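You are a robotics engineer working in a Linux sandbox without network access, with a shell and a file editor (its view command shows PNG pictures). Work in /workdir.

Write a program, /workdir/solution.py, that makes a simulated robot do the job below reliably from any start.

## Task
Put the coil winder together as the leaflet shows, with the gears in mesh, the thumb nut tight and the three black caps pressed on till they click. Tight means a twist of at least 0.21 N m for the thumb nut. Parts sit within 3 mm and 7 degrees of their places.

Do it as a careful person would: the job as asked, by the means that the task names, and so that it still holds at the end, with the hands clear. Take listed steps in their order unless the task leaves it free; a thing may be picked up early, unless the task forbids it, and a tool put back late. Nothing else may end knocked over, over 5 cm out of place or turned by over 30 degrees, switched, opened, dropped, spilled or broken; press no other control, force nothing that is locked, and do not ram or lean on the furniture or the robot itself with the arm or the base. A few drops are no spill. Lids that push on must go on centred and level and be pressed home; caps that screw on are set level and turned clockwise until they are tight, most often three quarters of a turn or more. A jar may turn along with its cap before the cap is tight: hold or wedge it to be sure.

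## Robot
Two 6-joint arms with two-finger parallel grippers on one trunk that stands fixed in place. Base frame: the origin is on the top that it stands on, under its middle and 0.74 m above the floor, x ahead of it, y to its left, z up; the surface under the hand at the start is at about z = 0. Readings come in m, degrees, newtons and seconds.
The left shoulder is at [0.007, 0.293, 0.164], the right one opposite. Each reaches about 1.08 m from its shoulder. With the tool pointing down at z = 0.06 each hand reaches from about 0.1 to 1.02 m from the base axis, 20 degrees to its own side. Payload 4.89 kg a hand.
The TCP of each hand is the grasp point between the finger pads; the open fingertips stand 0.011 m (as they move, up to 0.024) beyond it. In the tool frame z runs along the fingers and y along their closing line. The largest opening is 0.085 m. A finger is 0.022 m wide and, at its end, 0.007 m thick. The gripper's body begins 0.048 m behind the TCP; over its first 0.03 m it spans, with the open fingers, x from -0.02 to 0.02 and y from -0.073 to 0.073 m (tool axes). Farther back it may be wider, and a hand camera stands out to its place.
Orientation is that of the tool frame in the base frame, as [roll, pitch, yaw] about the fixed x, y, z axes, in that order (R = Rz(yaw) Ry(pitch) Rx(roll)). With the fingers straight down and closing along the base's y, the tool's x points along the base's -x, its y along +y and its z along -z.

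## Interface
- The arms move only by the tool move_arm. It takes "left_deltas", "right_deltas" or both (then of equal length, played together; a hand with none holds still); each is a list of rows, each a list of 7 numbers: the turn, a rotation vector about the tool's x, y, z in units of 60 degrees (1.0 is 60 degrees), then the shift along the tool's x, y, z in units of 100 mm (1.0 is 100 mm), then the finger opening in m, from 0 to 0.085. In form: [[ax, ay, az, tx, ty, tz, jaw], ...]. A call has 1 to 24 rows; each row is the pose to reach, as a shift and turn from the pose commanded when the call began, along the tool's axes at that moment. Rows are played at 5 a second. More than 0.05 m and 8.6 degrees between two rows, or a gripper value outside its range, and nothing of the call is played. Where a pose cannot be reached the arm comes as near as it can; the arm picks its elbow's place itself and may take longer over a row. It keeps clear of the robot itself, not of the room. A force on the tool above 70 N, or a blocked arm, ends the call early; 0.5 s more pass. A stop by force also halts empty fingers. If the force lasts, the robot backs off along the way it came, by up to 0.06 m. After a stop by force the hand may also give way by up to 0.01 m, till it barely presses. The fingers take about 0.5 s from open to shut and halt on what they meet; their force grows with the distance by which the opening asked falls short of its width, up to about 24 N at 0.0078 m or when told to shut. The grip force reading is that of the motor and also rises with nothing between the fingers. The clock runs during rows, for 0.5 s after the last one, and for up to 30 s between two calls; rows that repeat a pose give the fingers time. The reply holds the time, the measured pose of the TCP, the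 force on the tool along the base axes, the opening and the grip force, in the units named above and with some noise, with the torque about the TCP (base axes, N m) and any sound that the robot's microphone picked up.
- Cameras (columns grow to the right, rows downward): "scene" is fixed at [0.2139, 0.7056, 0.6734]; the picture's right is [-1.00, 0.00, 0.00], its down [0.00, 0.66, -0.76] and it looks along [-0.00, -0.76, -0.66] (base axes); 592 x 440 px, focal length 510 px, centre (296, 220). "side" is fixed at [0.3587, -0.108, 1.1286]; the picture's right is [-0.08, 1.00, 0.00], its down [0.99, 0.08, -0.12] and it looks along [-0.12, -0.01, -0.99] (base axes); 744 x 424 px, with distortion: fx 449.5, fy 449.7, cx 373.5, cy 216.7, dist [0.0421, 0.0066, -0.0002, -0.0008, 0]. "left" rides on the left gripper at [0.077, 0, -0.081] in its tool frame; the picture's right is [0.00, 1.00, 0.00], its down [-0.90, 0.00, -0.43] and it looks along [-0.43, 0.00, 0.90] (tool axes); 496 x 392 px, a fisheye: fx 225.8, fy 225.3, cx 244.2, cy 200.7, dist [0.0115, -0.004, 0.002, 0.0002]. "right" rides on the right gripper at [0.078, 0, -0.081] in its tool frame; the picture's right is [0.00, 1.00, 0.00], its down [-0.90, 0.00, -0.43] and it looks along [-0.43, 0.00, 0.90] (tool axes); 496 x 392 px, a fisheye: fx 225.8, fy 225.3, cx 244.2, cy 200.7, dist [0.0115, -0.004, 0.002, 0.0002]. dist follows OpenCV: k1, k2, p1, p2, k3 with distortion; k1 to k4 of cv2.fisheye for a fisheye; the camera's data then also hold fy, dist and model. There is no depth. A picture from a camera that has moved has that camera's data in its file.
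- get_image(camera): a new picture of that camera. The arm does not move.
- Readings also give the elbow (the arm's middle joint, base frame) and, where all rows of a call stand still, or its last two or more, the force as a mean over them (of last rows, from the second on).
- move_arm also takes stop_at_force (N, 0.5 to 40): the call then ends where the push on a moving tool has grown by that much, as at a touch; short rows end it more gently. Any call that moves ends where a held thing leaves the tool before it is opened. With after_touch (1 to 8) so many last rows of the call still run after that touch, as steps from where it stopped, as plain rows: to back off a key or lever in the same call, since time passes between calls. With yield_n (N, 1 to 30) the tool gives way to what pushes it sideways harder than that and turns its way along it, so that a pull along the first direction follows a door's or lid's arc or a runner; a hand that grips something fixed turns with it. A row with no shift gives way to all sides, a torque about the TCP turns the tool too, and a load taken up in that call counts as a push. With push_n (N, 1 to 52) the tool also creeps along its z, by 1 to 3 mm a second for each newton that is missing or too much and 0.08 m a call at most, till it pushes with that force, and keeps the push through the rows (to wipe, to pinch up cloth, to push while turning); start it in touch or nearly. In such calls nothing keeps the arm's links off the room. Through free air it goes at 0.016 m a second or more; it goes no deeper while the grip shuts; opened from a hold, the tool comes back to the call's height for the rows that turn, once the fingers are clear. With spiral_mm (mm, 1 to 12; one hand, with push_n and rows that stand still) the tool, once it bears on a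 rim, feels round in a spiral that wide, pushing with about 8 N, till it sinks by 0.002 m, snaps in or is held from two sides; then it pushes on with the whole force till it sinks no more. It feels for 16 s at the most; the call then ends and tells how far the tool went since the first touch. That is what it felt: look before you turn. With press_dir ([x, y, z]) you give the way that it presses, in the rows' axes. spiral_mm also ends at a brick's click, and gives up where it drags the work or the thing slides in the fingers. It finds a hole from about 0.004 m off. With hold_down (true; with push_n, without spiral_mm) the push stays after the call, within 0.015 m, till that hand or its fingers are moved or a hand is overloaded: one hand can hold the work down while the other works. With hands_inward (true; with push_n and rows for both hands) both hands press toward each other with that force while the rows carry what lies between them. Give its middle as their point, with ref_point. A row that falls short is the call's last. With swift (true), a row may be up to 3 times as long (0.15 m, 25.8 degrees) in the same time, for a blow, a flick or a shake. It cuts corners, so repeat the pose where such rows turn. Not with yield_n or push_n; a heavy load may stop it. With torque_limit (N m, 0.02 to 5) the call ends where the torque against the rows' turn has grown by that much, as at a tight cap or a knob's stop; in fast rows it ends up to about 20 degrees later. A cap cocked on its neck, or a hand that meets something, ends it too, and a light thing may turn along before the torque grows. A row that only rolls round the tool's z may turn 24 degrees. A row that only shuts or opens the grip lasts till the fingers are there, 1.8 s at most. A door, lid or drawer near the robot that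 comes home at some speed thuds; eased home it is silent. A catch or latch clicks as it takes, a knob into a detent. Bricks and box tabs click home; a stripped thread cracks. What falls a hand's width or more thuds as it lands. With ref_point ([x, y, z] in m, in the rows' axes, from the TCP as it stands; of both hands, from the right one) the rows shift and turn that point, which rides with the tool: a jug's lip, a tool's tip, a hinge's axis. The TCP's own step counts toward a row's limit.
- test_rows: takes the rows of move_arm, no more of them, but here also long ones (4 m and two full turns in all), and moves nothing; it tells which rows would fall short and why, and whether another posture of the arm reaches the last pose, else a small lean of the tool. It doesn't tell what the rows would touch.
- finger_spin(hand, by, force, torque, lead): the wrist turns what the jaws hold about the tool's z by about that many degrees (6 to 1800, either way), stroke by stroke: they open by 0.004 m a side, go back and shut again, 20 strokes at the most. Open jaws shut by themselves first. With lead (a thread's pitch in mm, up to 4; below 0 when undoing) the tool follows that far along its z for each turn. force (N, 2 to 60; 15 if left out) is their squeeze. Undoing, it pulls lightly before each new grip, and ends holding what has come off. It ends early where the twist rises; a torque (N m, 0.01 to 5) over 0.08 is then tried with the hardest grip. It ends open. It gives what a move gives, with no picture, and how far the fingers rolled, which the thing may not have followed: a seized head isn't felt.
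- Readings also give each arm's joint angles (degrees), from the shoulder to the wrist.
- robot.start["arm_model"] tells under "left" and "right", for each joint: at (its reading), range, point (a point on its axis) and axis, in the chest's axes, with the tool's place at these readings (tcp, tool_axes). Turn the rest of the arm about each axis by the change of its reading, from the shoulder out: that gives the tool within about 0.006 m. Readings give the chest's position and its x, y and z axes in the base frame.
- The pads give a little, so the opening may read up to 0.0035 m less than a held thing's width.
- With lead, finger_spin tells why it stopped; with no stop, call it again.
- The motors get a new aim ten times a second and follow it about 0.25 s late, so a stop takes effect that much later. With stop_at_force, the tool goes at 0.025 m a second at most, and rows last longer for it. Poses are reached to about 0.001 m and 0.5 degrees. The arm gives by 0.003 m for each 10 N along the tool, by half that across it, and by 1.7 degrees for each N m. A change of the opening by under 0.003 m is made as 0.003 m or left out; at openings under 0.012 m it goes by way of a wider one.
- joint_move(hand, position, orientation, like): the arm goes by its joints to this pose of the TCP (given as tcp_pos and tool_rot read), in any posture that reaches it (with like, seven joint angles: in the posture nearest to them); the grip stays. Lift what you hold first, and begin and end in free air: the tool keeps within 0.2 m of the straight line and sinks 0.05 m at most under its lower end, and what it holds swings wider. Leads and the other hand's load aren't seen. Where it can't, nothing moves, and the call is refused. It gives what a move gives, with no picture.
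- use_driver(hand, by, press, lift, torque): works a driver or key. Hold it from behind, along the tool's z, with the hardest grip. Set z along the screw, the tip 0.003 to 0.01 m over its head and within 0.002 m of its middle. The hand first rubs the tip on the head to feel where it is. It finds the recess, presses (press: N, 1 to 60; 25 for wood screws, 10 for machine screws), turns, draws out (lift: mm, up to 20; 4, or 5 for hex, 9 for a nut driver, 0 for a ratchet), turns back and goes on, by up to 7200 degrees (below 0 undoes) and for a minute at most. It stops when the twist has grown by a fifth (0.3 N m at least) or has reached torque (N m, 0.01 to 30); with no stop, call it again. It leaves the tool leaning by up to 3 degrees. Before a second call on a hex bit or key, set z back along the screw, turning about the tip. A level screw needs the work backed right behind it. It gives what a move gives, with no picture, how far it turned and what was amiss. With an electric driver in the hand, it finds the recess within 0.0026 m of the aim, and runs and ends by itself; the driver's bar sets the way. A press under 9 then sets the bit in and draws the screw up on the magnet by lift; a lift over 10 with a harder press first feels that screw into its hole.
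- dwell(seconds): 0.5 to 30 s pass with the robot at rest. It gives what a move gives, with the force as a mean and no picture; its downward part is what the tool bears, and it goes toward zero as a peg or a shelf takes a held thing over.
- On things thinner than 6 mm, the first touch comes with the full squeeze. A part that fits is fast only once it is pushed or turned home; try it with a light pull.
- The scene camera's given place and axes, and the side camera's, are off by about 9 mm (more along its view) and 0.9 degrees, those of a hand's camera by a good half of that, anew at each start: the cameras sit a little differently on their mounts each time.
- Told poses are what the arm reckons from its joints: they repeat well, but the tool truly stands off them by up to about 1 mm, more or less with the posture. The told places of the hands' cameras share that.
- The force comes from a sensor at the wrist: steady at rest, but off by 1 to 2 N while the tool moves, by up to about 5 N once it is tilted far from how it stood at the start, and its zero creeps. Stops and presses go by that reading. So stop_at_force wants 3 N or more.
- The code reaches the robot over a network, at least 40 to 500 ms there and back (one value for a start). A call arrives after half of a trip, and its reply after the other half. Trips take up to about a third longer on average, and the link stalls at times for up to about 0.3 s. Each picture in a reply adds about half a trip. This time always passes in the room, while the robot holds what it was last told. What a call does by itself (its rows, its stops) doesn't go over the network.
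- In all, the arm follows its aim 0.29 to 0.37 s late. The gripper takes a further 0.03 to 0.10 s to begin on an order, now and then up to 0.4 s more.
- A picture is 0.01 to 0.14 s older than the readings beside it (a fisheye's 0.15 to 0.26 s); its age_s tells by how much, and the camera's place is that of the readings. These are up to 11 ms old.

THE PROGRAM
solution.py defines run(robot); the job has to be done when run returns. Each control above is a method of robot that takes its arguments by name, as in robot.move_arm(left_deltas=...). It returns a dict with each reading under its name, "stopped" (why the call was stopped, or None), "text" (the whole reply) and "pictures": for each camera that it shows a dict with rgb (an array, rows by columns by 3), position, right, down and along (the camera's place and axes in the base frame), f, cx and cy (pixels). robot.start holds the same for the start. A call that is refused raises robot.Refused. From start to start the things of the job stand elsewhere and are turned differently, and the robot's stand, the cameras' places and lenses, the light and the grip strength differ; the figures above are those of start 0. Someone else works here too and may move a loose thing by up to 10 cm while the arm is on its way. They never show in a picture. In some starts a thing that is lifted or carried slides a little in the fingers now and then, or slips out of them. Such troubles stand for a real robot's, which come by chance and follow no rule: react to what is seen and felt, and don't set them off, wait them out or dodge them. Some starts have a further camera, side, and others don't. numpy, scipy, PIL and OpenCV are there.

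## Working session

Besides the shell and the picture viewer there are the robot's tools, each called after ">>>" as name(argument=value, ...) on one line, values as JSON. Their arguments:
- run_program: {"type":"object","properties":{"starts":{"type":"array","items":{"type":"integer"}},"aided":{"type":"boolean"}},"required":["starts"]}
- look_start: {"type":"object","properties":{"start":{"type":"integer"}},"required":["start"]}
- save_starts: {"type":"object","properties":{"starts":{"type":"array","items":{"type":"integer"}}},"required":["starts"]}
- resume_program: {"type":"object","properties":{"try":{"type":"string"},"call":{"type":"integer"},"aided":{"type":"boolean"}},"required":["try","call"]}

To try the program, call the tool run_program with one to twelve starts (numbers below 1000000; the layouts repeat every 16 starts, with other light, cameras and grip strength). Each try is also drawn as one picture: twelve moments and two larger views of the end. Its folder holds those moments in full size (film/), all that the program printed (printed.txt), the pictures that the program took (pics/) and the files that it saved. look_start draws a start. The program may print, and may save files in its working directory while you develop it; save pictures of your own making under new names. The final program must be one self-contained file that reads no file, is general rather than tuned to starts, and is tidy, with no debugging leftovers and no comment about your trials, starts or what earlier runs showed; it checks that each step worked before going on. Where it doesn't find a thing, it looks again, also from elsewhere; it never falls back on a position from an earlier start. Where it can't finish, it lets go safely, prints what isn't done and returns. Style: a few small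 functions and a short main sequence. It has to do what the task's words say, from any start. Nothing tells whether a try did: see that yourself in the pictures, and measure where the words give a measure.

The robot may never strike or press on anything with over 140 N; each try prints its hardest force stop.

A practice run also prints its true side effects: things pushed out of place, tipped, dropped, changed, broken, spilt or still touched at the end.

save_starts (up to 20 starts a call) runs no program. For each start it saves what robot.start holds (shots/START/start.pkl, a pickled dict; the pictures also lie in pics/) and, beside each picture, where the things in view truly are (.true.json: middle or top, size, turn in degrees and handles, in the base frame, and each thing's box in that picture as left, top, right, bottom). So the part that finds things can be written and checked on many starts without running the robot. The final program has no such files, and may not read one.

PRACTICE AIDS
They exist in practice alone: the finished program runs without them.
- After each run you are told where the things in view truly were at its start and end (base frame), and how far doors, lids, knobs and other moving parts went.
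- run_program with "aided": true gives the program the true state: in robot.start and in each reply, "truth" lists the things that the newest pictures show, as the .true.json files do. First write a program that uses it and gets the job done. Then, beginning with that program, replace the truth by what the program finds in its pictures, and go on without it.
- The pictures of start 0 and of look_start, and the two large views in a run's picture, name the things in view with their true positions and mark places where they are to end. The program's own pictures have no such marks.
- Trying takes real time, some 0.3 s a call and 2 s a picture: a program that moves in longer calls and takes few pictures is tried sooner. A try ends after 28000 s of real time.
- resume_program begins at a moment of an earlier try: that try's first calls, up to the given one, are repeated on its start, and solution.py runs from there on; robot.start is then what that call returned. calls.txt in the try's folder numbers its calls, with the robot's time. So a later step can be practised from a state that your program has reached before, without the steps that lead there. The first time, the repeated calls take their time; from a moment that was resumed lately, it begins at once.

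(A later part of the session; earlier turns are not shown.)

```bash
cd /workdir/dev; wc -l p*.py; cat p1_head.py p2_view.py p3_hand.py
```

```text
   43 p1_head.py
  139 p2_view.py
  166 p3_hand.py
   65 p4_base.py
  189 p5_parts.py
  228 p6_pick.py
  259 p7_fallen.py
  215 p8_fit.py
    2 plan.py
   24 prof.py
 1330 total
"""Assembles the coil winder in the order of its leaflet. Lengths in metres, angles in degrees."""
from dataclasses import dataclass
from functools import partial
from itertools import chain, islice, product

import cv2
import numpy as np
from scipy.ndimage import label, map_coordinates
from scipy.optimize import least_squares, minimize
from scipy.spatial.transform import Rotation

UP = np.array([0.0, 0.0, 1.0])
OPEN = 0.085
CLEAR = 0.135                     # height of the TCP at which an empty hand clears all the work


class Trouble(Exception):
    """A step did not work out."""


def turn(yaw):
    return Rotation.from_euler("z", yaw, degrees=True)


def heading(yaw):
    return np.array([np.cos(np.radians(yaw)), np.sin(np.radians(yaw)), 0.0])


def bearing(vector):
    return np.degrees(np.arctan2(vector[1], vector[0]))


def wrap(angle, period=360.0):
    return (angle + period / 2) % period - period / 2


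def at_height(point, z):
    return np.array([point[0], point[1], z])


def apart(a, b):
    return np.hypot(a[0] - b[0], a[1] - b[1])



# ---------------------------------------------------------------- pictures

LENS = np.array([0.0, -0.0346, -0.1062])      # the lens as seen from the TCP, along the camera's axes
MAT = np.array([0.76, 1.0, 0.958])            # the colour of the bench's mat in neutral light


class View:
    """A picture of a hand's fisheye camera, whose place follows from the TCP and the camera's mount."""

    def __init__(self, picture, tcp, mount, gain):
        raw = picture["rgb"].astype(np.float32)
        self.rgb = raw + np.float32(gain - 1) * np.minimum(raw, 2.2 * (255 - raw))      # highlights carry no cast
        self.focal = np.array([picture["f"], picture["fy"]])
        self.middle = np.array([picture["cx"], picture["cy"]])
        self.bend = np.r_[np.asarray(picture["dist"])[::-1], 1.0]
        self.tcp = tcp
        self.told_axes = Rotation.from_matrix(np.array([picture[k] for k in ("right", "down", "along")]).T)
        self.remount(mount)

    def remount(self, mount):
        self.place = self.tcp + self.told_axes.apply(LENS + mount[:3])
        self.axes = (self.told_axes * Rotation.from_rotvec(mount[3:6])).as_matrix()

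    def pixels(self, points):
        q = (points - self.place) @ self.axes
        across = np.hypot(q[..., 0], q[..., 1]) + 1e-12
        angle = np.arctan2(across, q[..., 2])
        return self.middle + self.focal * q[..., :2] * (angle * np.polyval(self.bend, angle ** 2) / across)[..., None]

    def free(self, pixels):
        """Which pixels lie in the picture, clear of the open gripper."""
        x, y = np.moveaxis((pixels - self.middle) / self.focal, -1, 0)
        return (np.hypot(x, y) < 1.03) & (pixels[..., 1] > 4) & ((y < 0.08) | ((abs(x) < 0.26) & (y < 0.55)))

    def colours(self, pixels):
        where = [pixels[..., 1], pixels[..., 0]]
        return np.stack([map_coordinates(self.rgb[..., c], where, order=1, mode="nearest") for c in range(3)], -1)

    def plan(self, centre, half, step):
        """The level plane through centre as seen from above: its points, colours and what is in sight."""
        ticks = np.arange(-round(half / step), round(half / step) + 1) * step
        points = centre + np.stack([*np.meshgrid(ticks, ticks), np.zeros((len(ticks),) * 2)], -1)
        pixels = self.pixels(points)
        return points, self.colours(pixels), self.free(pixels)

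    def edges(self, points, tangents, reach):
        """The sharpest change of colour within reach pixels across each point of an outline."""
        start = self.pixels(points)
        along = self.pixels(points + 1e-4 * tangents) - start
        normals = along[:, ::-1] * [1, -1] / np.linalg.norm(along, axis=1)[:, None]
        steps = np.arange(-reach - 1.0, reach + 1.01, 0.25)
        line = self.colours(start[:, None] + steps[:, None] * normals[:, None])
        change = np.linalg.norm(line[:, 6:] - line[:, :-6], axis=2)
        steps = steps[3:-3]
        best = np.clip(change.argmax(1), 1, len(steps) - 2)
        before, peak, after = (change[np.arange(len(best)), best + k] for k in (-1, 0, 1))
        shift = steps[best] + 0.125 * (before - after) / np.minimum(before - 2 * peak + after, -1e-6)
        found = (peak > 7) & (peak >= np.maximum(before, after)) & self.free(start)
        return start + shift[:, None] * normals, normals, found

    def misfit(self, points, edges):
        pixels, normals, found = edges
        return ((self.pixels(points) - pixels) * normals).sum(1)[found]


def white_balance(view):
    """The gains that take a camera's colour cast out, going by the mat."""
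    _, colours, seen = view.plan(at_height(view.place, 0.0), 0.25, 0.004)
    r, g, b = np.moveaxis(colours, -1, 0)
    mat = np.median(colours[seen & (r < 0.95 * g) & (b < 1.2 * g) & (g > 30)], 0)
    return MAT * mat[1] / mat


def circle(radius, z, count=48):
    angles = np.arange(count) * 2 * np.pi / count
    out = np.stack([np.cos(angles), np.sin(angles), 0 * angles], 1)
    return radius * out + z * UP, np.cross(UP, out)


def line(a, b, z, count):
    a, b = at_height(a, z), at_height(b, z)
    return np.linspace(a, b, count), np.tile((b - a) / np.linalg.norm(b - a), (count, 1))


def joined(outlines):
    return tuple(np.concatenate(parts) for parts in zip(*outlines))


def placed(outline, pose):
    """An outline (points and tangents) put at a pose: x, y, z and yaw."""
    return turn(pose[3]).apply(outline[0]) + pose[:3], turn(pose[3]).apply(outline[1])


def edge_field(colours, seen, blur):
    """The direction of the edge at each point as a complex number of twice its angle; near 0 without an edge."""
    smooth = cv2.GaussianBlur(colours, (0, 0), blur)
    slope = cv2.Sobel(smooth, cv2.CV_32F, 1, 0) + 1j * cv2.Sobel(smooth, cv2.CV_32F, 0, 1)
    field = (slope ** 2).sum(2)
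    return seen * field / (abs(field) + (40.0 / blur) ** 2)


def outline_match(field, outline, step):
    """How well an outline, put down at each point of a plan, lies along the edges there (1 at best)."""
    points, tangents = outline
    cells = np.round(points[:, :2] / step).astype(int)
    half = abs(cells).max()
    kernel = np.zeros((2 * half + 1,) * 2, complex)
    np.add.at(kernel, (cells[:, 1] + half, cells[:, 0] + half), -(tangents[:, 0] + 1j * tangents[:, 1]) ** 2)
    return sum(cv2.filter2D(part(field).astype(np.float32), -1, part(kernel).astype(np.float32),
                            borderType=cv2.BORDER_CONSTANT) for part in (np.real, np.imag)) / len(points)


def search(view, outline, foot, half, yaws, step):
    """The pose near foot at which an outline lies best along the edges of a picture."""
    level = foot + np.median(outline[0][:, 2]) * UP
    points, colours, seen = view.plan(level, half + 1.5 * abs(outline[0][:, :2]).max(), step)
    field = edge_field(colours, seen, 1.5)
    near = abs(points - level).max(2) <= half
    scores = []
    for yaw in yaws:
        marks, tangents = placed(outline, np.r_[foot, yaw])
        rays = marks - view.place
        marks = view.place + rays * (level[2] - view.place[2]) / rays[:, 2:]
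        scores.append(np.where(near, outline_match(field, (marks - level, tangents), step), -1.0))
    which, row, column = np.unravel_index(np.argmax(scores), np.shape(scores))
    return np.r_[points[row, column, :2], foot[2], yaws[which]]


def settle(view, outline, pose, reaches, doubt):
    """Slides an outline onto the edges near it, by about doubt; gives its pose, the edges and the share that fits."""
    shift = np.zeros(4)
    for reach in reaches:
        edges = view.edges(*placed(outline, pose + shift * doubt), reach)
        shift = least_squares(lambda s: np.r_[view.misfit(placed(outline, pose + s * doubt)[0], edges), 0.5 * s],
                              shift, loss="cauchy", f_scale=reach / 6, max_nfev=12).x
    pose = pose + shift * doubt
    return pose, edges, np.sum(abs(view.misfit(placed(outline, pose)[0], edges)) < 0.8) / len(outline[0])


# ---------------------------------------------------------------- hands

def tool(yaw, lean=0.0):
    """Fingers down with the camera behind them as seen along yaw; lean swings the wrist that way."""
    return Rotation.from_euler("ZY", [yaw, 180.0 + lean], degrees=True)


def fingertips(opening):
    """How far the fingertips stand beyond the TCP."""
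    return 0.011 + 0.93 * (np.sqrt(0.05715 ** 2 - (opening / 2 - 0.0049) ** 2) - 0.04304)


def hull(opening):
    """Points on the fingers, their links, the gripper's body, the wrist and the camera, in the tool frame."""
    tip, gap = fingertips(opening), opening / 2
    boxes = [((-0.011, 0.011), (gap, gap + 0.008), (tip - 0.03, tip)),
             ((-0.014, 0.014), (gap, gap + 0.025), (-0.048, tip - 0.035)),
             ((-0.02, 0.02), (0.0, 0.073), (-0.09, -0.048)), ((0.04, 0.1), (0.0, 0.025), (-0.1, -0.055)),
             ((-0.045, 0.045), (0.0, 0.045), (-0.18, -0.1)), ((-0.06, 0.06), (0.0, 0.06), (-0.31, -0.2))]
    points = np.array([point for box in boxes for point in product(*(np.linspace(*span, 6) for span in box))])
    return np.r_[points, points * [1, -1, 1]]


class Hand:
    def __init__(self, robot, side):
        self.robot, self.side = robot, side
        self.root = at_height(robot.start["arm_model"][side]["point"][0], 0.0)
        self.outward = np.sign(self.root[1])
        self.home = np.array([0.37, 0.025 + 0.315 * self.outward, 0.30])
        self.mount = np.zeros(6)      # correction to the told place of its camera
        self.gain = np.ones(3)        # correction to its camera's colours
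        self.base = None              # pose of the winder's base as this hand finds it
        self.columns = {}             # what stands in the way, as upright cylinders: x, y, radius and top
        self.bench = Bench()
        self.mishap = None            # where it last lost or missed the part that it is fitting
        self.misses = []              # places and yaws at which a grasp failed
        self.part = None              # what it holds
        self.load = np.zeros(3)       # the foot of that part in the tool frame
        self.slant = 0.0              # the lean at which that part stands upright
        self.askew = 180.0            # the base's yaw less the hand's when that part goes on
        self.jaw = OPEN
        self.clicks = 0
        self.read(robot.start)

    def read(self, reply):
        self.text = reply["text"]
        self.clicks += "snap" in self.text or "click" in self.text
        self.pos = np.array(reply[self.side + "_tcp_pos"], float)
        self.rot = Rotation.from_euler("xyz", reply[self.side + "_tool_rot"], degrees=True)
        self.width = reply[self.side + "_gripper_width"]
        self.holds = reply[self.side + "_gripper_force"] > 0.6 and self.width > 0.008
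        joints = reply[self.side + "_joint angles"]
        wound = self.outward * (joints[6] - joints[0])
        self.yaw = wound + wrap(bearing(self.rot.apply([0, 1, 0])) - 90.0 - wound)
        back = -self.rot.apply(UP)
        self.lean = np.degrees(np.arctan2(back @ heading(self.yaw), back[2]))
        return reply["stopped"]

    @property
    def foot(self):
        return self.pos + self.rot.apply(self.load)

    def on_base(self, place):
        return self.base[:3] + turn(self.base[3]).apply(place)

    def rows(self, poses):
        """Poses given in the base frame, as the robot takes them."""
        back, rows, last = self.rot.inv(), [], np.zeros(3)
        for pos, rot in poses:
            spin = (back * rot).as_rotvec(degrees=True)
            if np.linalg.norm(spin - last) > 180:
                spin *= 1 - 360 / np.linalg.norm(spin)
            rows.append([*spin / 60, *back.apply(pos - self.pos) * 10, self.jaw])
            last = spin
        return {self.side + "_deltas": np.array(rows).tolist()}

    def play(self, poses, **options):
        try:
            return self.read(self.robot.move_arm(**self.rows(poses), **options))
        except self.robot.Refused as refusal:
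            raise Trouble(refusal) from refusal

    def move(self, pos, yaw=None, lean=0.0, pace=1.0, **options):
        """Goes along a straight line; tells why it was stopped, if it was."""
        goal = np.r_[pos, self.yaw if yaw is None else yaw, lean]
        for _ in range(5):
            start = np.r_[self.pos, self.yaw, self.lean]
            way = goal - start
            count = int(max(np.linalg.norm(way[:3]) / 0.035, np.linalg.norm(way[3:]) / 8.0) / pace) + 1
            marks = start + way * np.minimum(np.arange(1, count + 2) / count, 1)[:22, None]
            stopped = self.play([(m[:3], tool(*m[3:])) for m in marks], **options)
            if stopped or count < 22:
                break
        return stopped

    def touch(self, pos, lean=0.0):
        """Creeps towards pos until it meets something."""
        return self.move(pos, lean=lean, pace=0.06, stop_at_force=4)

    def go(self, pos, yaw=None, lean=0.0):
        """A move through free air, which has to arrive."""
        stopped = self.move(pos, yaw, lean)
        if stopped or np.linalg.norm(self.pos - pos) > 0.02:
            raise Trouble(stopped or f"a place is out of the {self.side} hand's reach")

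    def rise(self, z):
        if self.pos[2] < z - 0.003:
            self.go(at_height(self.pos, z), lean=self.lean)

    def travel(self, pos, yaw, lean=0.0, height=CLEAR):
        """Goes to the given height, across, and up or down to pos."""
        height = max(height, min(pos[2], self.pos[2]))
        if abs(self.pos[2] - height) > 0.003:
            self.go(at_height(self.pos, height), lean=self.lean)
        if lean > self.lean + 5:
            self.go(self.pos, yaw, lean)
        self.go(at_height(pos, height), yaw, lean)
        if abs(pos[2] - height) > 0.003:
            self.go(pos, yaw, lean)

    def still(self, rows=3, **options):
        return self.play([(self.pos, self.rot)] * rows, **options)

    def grip(self, opening):
        self.jaw = float(np.clip(opening, 0.0, OPEN))
        return self.still()

    def look(self):
        return View(self.robot.get_image(camera=self.side)["pictures"][self.side], self.pos, self.mount, self.gain)

    def park(self):
        self.jaw = OPEN
        if np.linalg.norm(self.pos - self.home) > 0.01:
            self.travel(self.home, 0.0)

    def can_reach(self, pos, yaw, lean):
        """Not where the arm folds up, comes down low, swings its elbow out beyond its foot or runs out of twist."""
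        back = -tool(yaw, lean).apply(UP)
        wrist = pos + 0.242 * back - self.root
        reach = np.hypot(*wrist[:2])
        if not 0.256 < reach < 0.8:
            return False
        ahead = heading(bearing(wrist) + self.outward * np.degrees(np.arcsin(0.134 / reach)))
        tilt = np.arctan2(back @ ahead, back[2])
        out, up = wrist @ ahead - 0.1 * np.cos(tilt), wrist[2] - 0.164 + 0.1 * np.sin(tilt)
        span = np.hypot(out, up)
        rise = np.arctan2(up, out) + np.arccos(min((0.425 ** 2 + span ** 2 - 0.392 ** 2) / (0.85 * span), 1.0))
        return up > 0.01 and self.outward * 0.425 * np.cos(rise) * ahead[1] < 0.058 and abs(yaw - bearing(ahead)) < 160

    def room(self, pos, yaw, lean, opening, wary=True):
        """The least gap between the hand at this pose and the winder or, if wary, whatever may stand on the bench."""
        points = pos + tool(yaw, lean).apply(hull(opening))
        u, v, z = turn(-self.base[3]).apply(points - self.base[:3]).T
        beside = np.maximum(abs(u) - PLATE_SIZE[0], abs(v) - PLATE_SIZE[1])
        gaps = [np.maximum(beside, z - PLATE_SIZE[2]),
                np.where(wary & (beside > 0.035) & (z > RIM + 0.003), z - self.bench.height(points), 1.0)]
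        gaps += [np.maximum(apart(points.T, column) - column[2], z - column[3]) for column in self.columns.values()]
        return np.min(gaps)

    def may_go(self, marks):
        """Asks the robot whether the hand would get through these positions, yaws and leans."""
        path = np.array([np.r_[self.pos, self.yaw, self.lean], *marks])
        steps = np.concatenate([np.linspace(a, b, 4)[1:] for a, b in zip(path, path[1:])])
        return "fall short" not in self.robot.test_rows(**self.rows([(m[:3], tool(*m[3:])) for m in steps]))["text"]
```

```bash
cd /workdir/dev; cat p4_base.py p5_parts.py
```

```text
# ---------------------------------------------------------------- the base of the winder

PLATE_SIZE = (0.1344, 0.0543, 0.012)          # half its length, half its width and its height
DECK = 0.014


def base_outline():
    """Edges of the base plate, its label and its washers; x runs from the spool to the crank."""
    length, width, z = PLATE_SIZE
    return joined([line((-0.125, width), (0.125, width), z, 40), line((-0.125, -width), (0.015, -width), z, 24),
                   line((0.103, -width), (0.127, -width), z, 6), line((0.03, -0.0385), (0.09, -0.0385), DECK, 12),
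                   *(line((x, 0.018 * s), (x, 0.05 * s), z, 8) for x in (-length, length) for s in (-1, 1)),
                   *(line((x, -0.049), (x, -0.0415), DECK, 3) for x in (0.025, 0.0955))])


def base_edges(view, around, half, yaws):
    """The base as one picture shows it: its pose and edges, or None."""
    pose = search(view, base_outline(), at_height(around, 0.0), half, yaws, 0.002)
    pose, edges, share = settle(view, base_outline(), pose, (7, 4, 2), [0.01, 0.01, 0.01, 3.0])
    return (pose, edges) if share > 0.35 else None


def calibrate(views, sightings):
    """The camera's mount and the base's pose that agree best with all pictures."""
    points = base_outline()
    start = np.r_[np.zeros(6), sightings[0][0][[0, 1, 3]]]

    def misfit(x):
        there = placed(points, [x[6], x[7], 0.0, x[8]])[0]
        for view in views:
            view.remount(x[:6])
        return np.concatenate([view.misfit(there, seen[1]) for view, seen in zip(views, sightings)] + [20 * x[:6]])

    for loss, scale in (("soft_l1", 1.0), ("cauchy", 0.3)):
        fit = least_squares(misfit, start, loss=loss, f_scale=scale, x_scale=[1e-3] * 8 + [0.3], max_nfev=30)
        start = fit.x
    return fit.x[:6], np.array([fit.x[6], fit.x[7], 0.0, fit.x[8]]), np.median(abs(fit.fun))


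def find_base(hand):
    """Finds the base, and from pictures of it how this hand's camera sits on its mount and renders colours."""
    for x, y in ((0.38, 0.0), (0.38, 0.12), (0.38, -0.12)):
        hand.travel(np.array([x, y, 0.30]), 0.0)
        hand.gain *= white_balance(hand.look())
        views = [hand.look()]
        sightings = [base_edges(views[0], (x - 0.08, y), 0.16, np.arange(-130.0, -49.0, 2.0))]
        if sightings[0] is None:
            continue
        rough = sightings[0][0]
        near, far = -0.095 * hand.outward, 0.03 * hand.outward
        for along, yaw in ((far, -90), (near, -90), (near, 0), (far, 0), (far, 90), (near, 90)):
            hand.travel(at_height(rough, 0.0) + turn(rough[3]).apply([along, 0.03 * (yaw == 0), CLEAR]), yaw)
            view = hand.look()
            sighting = base_edges(view, rough, 0.03, rough[3] + np.array([-2.0, 0.0, 2.0]))
            if sighting:
                views.append(view)
                sightings.append(sighting)
        mount, base, misfit = calibrate(views, sightings)
        if len(views) >= 5 and misfit < 0.5:
            hand.mount, hand.base = mount, base
            hand.bench.survey(views[0])
            return
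    raise Trouble("the base was not found")


# ---------------------------------------------------------------- the parts

TRAY, RIM = 0.004, 0.016                      # heights of a tray's floor and rim
PAINTS = {
    "red": lambda r, g, b: r > 1.9 * g,
    "yellow": lambda r, g, b: (r > 0.95 * g) & (r < 1.6 * g) & (b < 0.88 * g) & (r > 80),
    "brass": lambda r, g, b: (r > 0.94 * g) & (r < 1.6 * g) & ((b < 0.88 * g) | (g > 215)) & (r > 80),
    "pale": lambda r, g, b: (r > 0.92 * g) & (r < 1.6 * g) & ((b < 0.88 * g) | (g > 130)) & (r > 80),
    "pink": lambda r, g, b: (r > 0.95 * g) & (r < 1.6 * g) & (b > 0.92 * g) & (b < 1.2 * g) & (r > 150),
    "white": lambda r, g, b: (r > 0.89 * g) & (r < 1.12 * g) & (b > 0.82 * g) & (b < 1.13 * g) & (g > 85),
    "black": lambda r, g, b: (r + b > 1.89 * g) & (r < 1.25 * g) & (b < 130) & ((r > 0.88 * g) | (g < 95)),
    "grey": lambda r, g, b: (r + b > 1.89 * g) & (r < 1.25 * g) & ((r > 0.88 * g) | ((g < 95) & (b < 130))),
    "blue": lambda r, g, b: (r < 0.92 * g) & (b > 1.08 * g),
    "mat": lambda r, g, b: (r < 0.92 * g) & (b < 1.08 * g),
    "ground": lambda r, g, b: r < 0.9 * g,
}


@dataclass(eq=False)
class Part:
    name: str
    paint: str
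    radius: float                 # of the face that shows from above
    face: float                   # height of that face above the part's foot
    rims: tuple                   # its sharp edges
    width: float                  # where the fingers take it
    tips: float                   # height of the fingertips above its foot
    body: tuple = ()              # its shape as cylinders (radius, bottom, top); a fallen part is taken by the first
    lobes: tuple = None           # number, radius and height of its teeth or corners
    skirt: tuple = None           # edges at its foot, which show only from their own side
    leeway: float = 55.0          # the tilt from which it drops onto its foot when let go


def rims(*circles):
    return joined([circle(radius, z, round(radius * 2000) + 12) for radius, z in circles])


def square(half, z):
    corners = [half * np.sqrt(2) * heading(yaw) for yaw in range(0, 361, 90)]
    return joined([line(0.9 * a + 0.1 * b, 0.1 * a + 0.9 * b, z, 14) for a, b in zip(corners, corners[1:])])


HUB = rims((0.0097, 0.02), (0.0043, 0.02))
PAD = Part("brake pad", "red", 0.02, 0.008, rims((0.0198, 0.008), (0.0047, 0.008)), 0.04, 0.0015,
           ((0.02, 0.0, 0.008),))
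SPOOL = Part("spool", "black", 0.027, 0.04, rims((0.0267, 0.04), (0.005, 0.04)), 0.054, 0.022,
             ((0.026, 0.0, 0.04),), leeway=38.0)
PLATE = Part("pressure plate", "pale", 0.016, 0.008, rims((0.0156, 0.008), (0.0047, 0.008)), 0.032, 0.0015,
             ((0.016, 0.0, 0.008),))
NUT = Part("thumb nut", "white", 0.015, 0.016, rims((0.0147, 0.016), (0.0045, 0.016)), 0.03, 0.004,
           ((0.015, 0.006, 0.016), (0.008, 0.0, 0.006)), leeway=28.0)
PULLEY = Part("guide pulley", "pink", 0.017, 0.014, rims((0.0171, 0.014), (0.0044, 0.014)), 0.034, 0.0015,
              ((0.017, 0.0, 0.014),))
PINION = Part("chuck pinion", "brass", 0.008, 0.036, rims((0.008, 0.036), (0.0034, 0.036)), 0.016, 0.018,
              ((0.008, 0.012, 0.036), (0.0135, 0.0, 0.01)), (12, 0.012, 0.01), leeway=28.0)
IDLER = Part("idler gear", "white", 0.018, 0.012, HUB, 0.02, 0.0115,
             ((0.0195, 0.0, 0.01), (0.01, 0.01, 0.02)), (18, 0.018, 0.01))
CRANK = Part("crank gear", "yellow", 0.026, 0.012, HUB, 0.056, 0.002,
             ((0.0275, 0.0, 0.01), (0.01, 0.01, 0.02)), (26, 0.026, 0.01))
CAP = Part("cap", "black", 0.0085, 0.014, rims((0.0084, 0.0138)), 0.017, 0.003,
           ((0.0085, 0.0, 0.014),), skirt=rims((0.0083, 0.0)), leeway=33.0)
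MANDREL = Part("mandrel", "black", 0.007, 0.0265, None, 0.014, 0.017,
               ((0.0068, 0.0145, 0.0265), (0.0025, 0.0, 0.0145), (0.002, 0.0265, 0.056)), leeway=18.0)
HOLDER = Part("holder", "black", 0.024, 0.018, square(0.0238, 0.018), 0.048, 0.0,
              lobes=(4, 0.029, 0.018), skirt=square(0.0238, 0.0))
REVERSIBLE = (PAD, SPOOL, PLATE, PULLEY)


def painted(colours, paint):
    return PAINTS[paint](*np.moveaxis(colours, -1, 0))


class Bench:
    """How high things may stand on the bench, going by the colours in pictures from above."""
    MIDDLE, HALF, CELL = np.array([0.4, 0.0, 0.0]), 0.64, 0.004

    def __init__(self):
        self.cells = self.padded = np.float32(0.062)

    def survey(self, view):
        _, colours, seen = view.plan(self.MIDDLE, self.HALF, self.CELL)
        cells = np.select([seen & painted(colours, "mat"), seen & painted(colours, "ground")], [0.0, RIM], 0.062)
        self.cells = np.minimum(self.cells, cv2.medianBlur(cells.astype(np.float32), 3))
        bulky = cv2.blur(np.float32(self.cells > 2 * RIM), (23, 23)) > 0.5
        self.padded = cv2.dilate(np.where(bulky, np.float32(0.3), self.cells), np.ones((5, 5)))

    def height(self, points, padded=True):
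        where = np.moveaxis((points - self.MIDDLE + self.HALF) / self.CELL, -1, 0)
        return map_coordinates(self.padded if padded else self.cells, where[1::-1], order=0, mode="nearest")

    def bare(self, spot):
        return not self.height(at_height(spot, 0.0) + rims((0.012, 0.0), (0.028, 0.0), (0.044, 0.0))[0]).any()


def ring(view, centre, radius, z):
    return view.colours(view.pixels(circle(radius, z, 360)[0] + centre[:3]))


def phase(view, part, foot):
    """The bearing of one of the part's teeth or corners."""
    if not part.lobes:
        return 0.0
    count, radius, z = part.lobes
    within, across, beyond = (ring(view, foot, share * radius, z) for share in (0.78, 1.0, 1.3))
    return -np.degrees(np.angle(np.fft.fft(across @ np.median(within - beyond, 0))[count])) / count


def teeth(view, part, foot):
    """How clearly a gear's teeth show, if it stands here."""
    count, radius, z = part.lobes
    return np.linalg.norm(np.fft.fft(ring(view, foot, radius, z), axis=0)[count]) / 180


def handle(view, foot):
    """The bearing of the crank's black handle."""
    dark = [painted(ring(view, foot, 0.018, z), "black") for z in (0.014, 0.022, 0.03, 0.038)]
    return np.degrees(np.angle(np.prod(dark, 0) @ np.exp(1j * np.radians(np.arange(360)))))


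def patches(points, marked, sought, radius, bore, least):
    """Where the marks of a plan form a round patch, among the sought points, and how well it stands out."""
    step = apart(points[0, 0], points[0, 1])
    ticks = np.arange(-round(0.05 / step), round(0.05 / step) + 1) * step
    out = np.hypot(*np.meshgrid(ticks, ticks))
    inside, around = (out < radius) & (out >= bore), abs(out - 1.2 * radius - 0.007) < 0.004
    score = sought * cv2.filter2D(marked.astype(np.float32), -1, inside / inside.sum() - around / around.sum())
    for _ in range(12):
        best = np.unravel_index(score.argmax(), score.shape)
        if score[best] < least:
            return
        yield points[best], score[best]
        score[np.linalg.norm(points - points[best], axis=2) < 1.8 * radius] = 0.0


def outline_of(view, part, pose):
    """The edges of a part that show in this view."""
    if part.skirt is None:
        return part.rims
    points, tangents = placed(part.skirt, pose)
    sight = (view.place - points) / np.linalg.norm(view.place - points, axis=1)[:, None]
    facing = (np.cross(tangents, UP) * sight).sum(1) > 0.1
    return joined([part.rims, (part.skirt[0][facing], part.skirt[1][facing])])


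def measure(view, part, foot, reach, doubt):
    """The pose of a part that stands within reach of foot, and the share of its edges that is found there."""
    yaw = phase(view, part, foot)
    outline = outline_of(view, part, np.r_[foot, yaw])
    pose = search(view, outline, foot, reach, yaw + np.array([0, -5, 5] if part is HOLDER else [0]), 0.0007)
    pose, _, share = settle(view, outline, pose, (2.5, 2, 1.5), [*doubt, 2.0])
    return np.r_[pose[:3], phase(view, part, pose)], share


def bore_shows(views, centre, end):
    """Above 0 if this end of a cap has a dark bore, below 0 if it is plain, 0 if no picture shows it."""
    frame, darkness = Rotation.align_vectors([end], [UP])[0], []
    for view in views:
        if (view.place - centre) @ end > 0.3 * np.linalg.norm(view.place - centre):
            middle, rim = (view.colours(view.pixels(centre + frame.apply(rims(*circles)[0]))).sum(1) for circles in
                           (((0.001, 0.007), (0.002, 0.007), (0.003, 0.007)), ((0.0062, 0.007),)))
            darkness.append(0.62 - np.percentile(middle, 20) / np.median(rim))
    return max(darkness, default=0.0)


def gold(view, foot):
    """How golden a part is at its most; glare may whiten the face of a brass part, but not its walls."""
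    r, g, b = view.colours(view.pixels(foot[:3] + rims(*((k / 1000, 0.008) for k in range(3, 17)))[0])).T
    return np.percentile(np.minimum(r, g) - b, 99)


def loose(view, part, centre, half, step):
    """Likely places of a loose part near centre, each with its merit (1 at best), the likeliest first."""
    points, colours, seen = view.plan(at_height(centre, TRAY + part.face), half + 0.05, step)
    sought = seen & (abs(points[..., :2] - centre[:2]).max(2) <= half)
    found = []
    for face, stands_out in patches(points, seen & painted(colours, part.paint), sought, part.radius,
                                    0.0 if part is CAP else 0.004, 0.35):
        foot = at_height(face, TRAY)
        if painted(ring(view, foot, part.radius + 0.03, 0.0), "ground").mean() < 0.55:
            continue
        in_tray = painted(ring(view, foot, 1.2 * part.radius + 0.008, 0.0), "blue").mean() > 0.4
        pose, share = measure(view, part, at_height(foot, TRAY * in_tray), 0.009, (0.004, 0.004, 0.00001))
        if part in (PLATE, PINION) and gold(view, pose) < (17 if part is PLATE else 33):
            share *= 0.44
        if part is not CAP or bore_shows([view], pose[:3] + 0.007 * UP, UP) <= 0:
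            found.append((pose, share * stands_out))
    return sorted(found, key=lambda sight: -sight[1])
```

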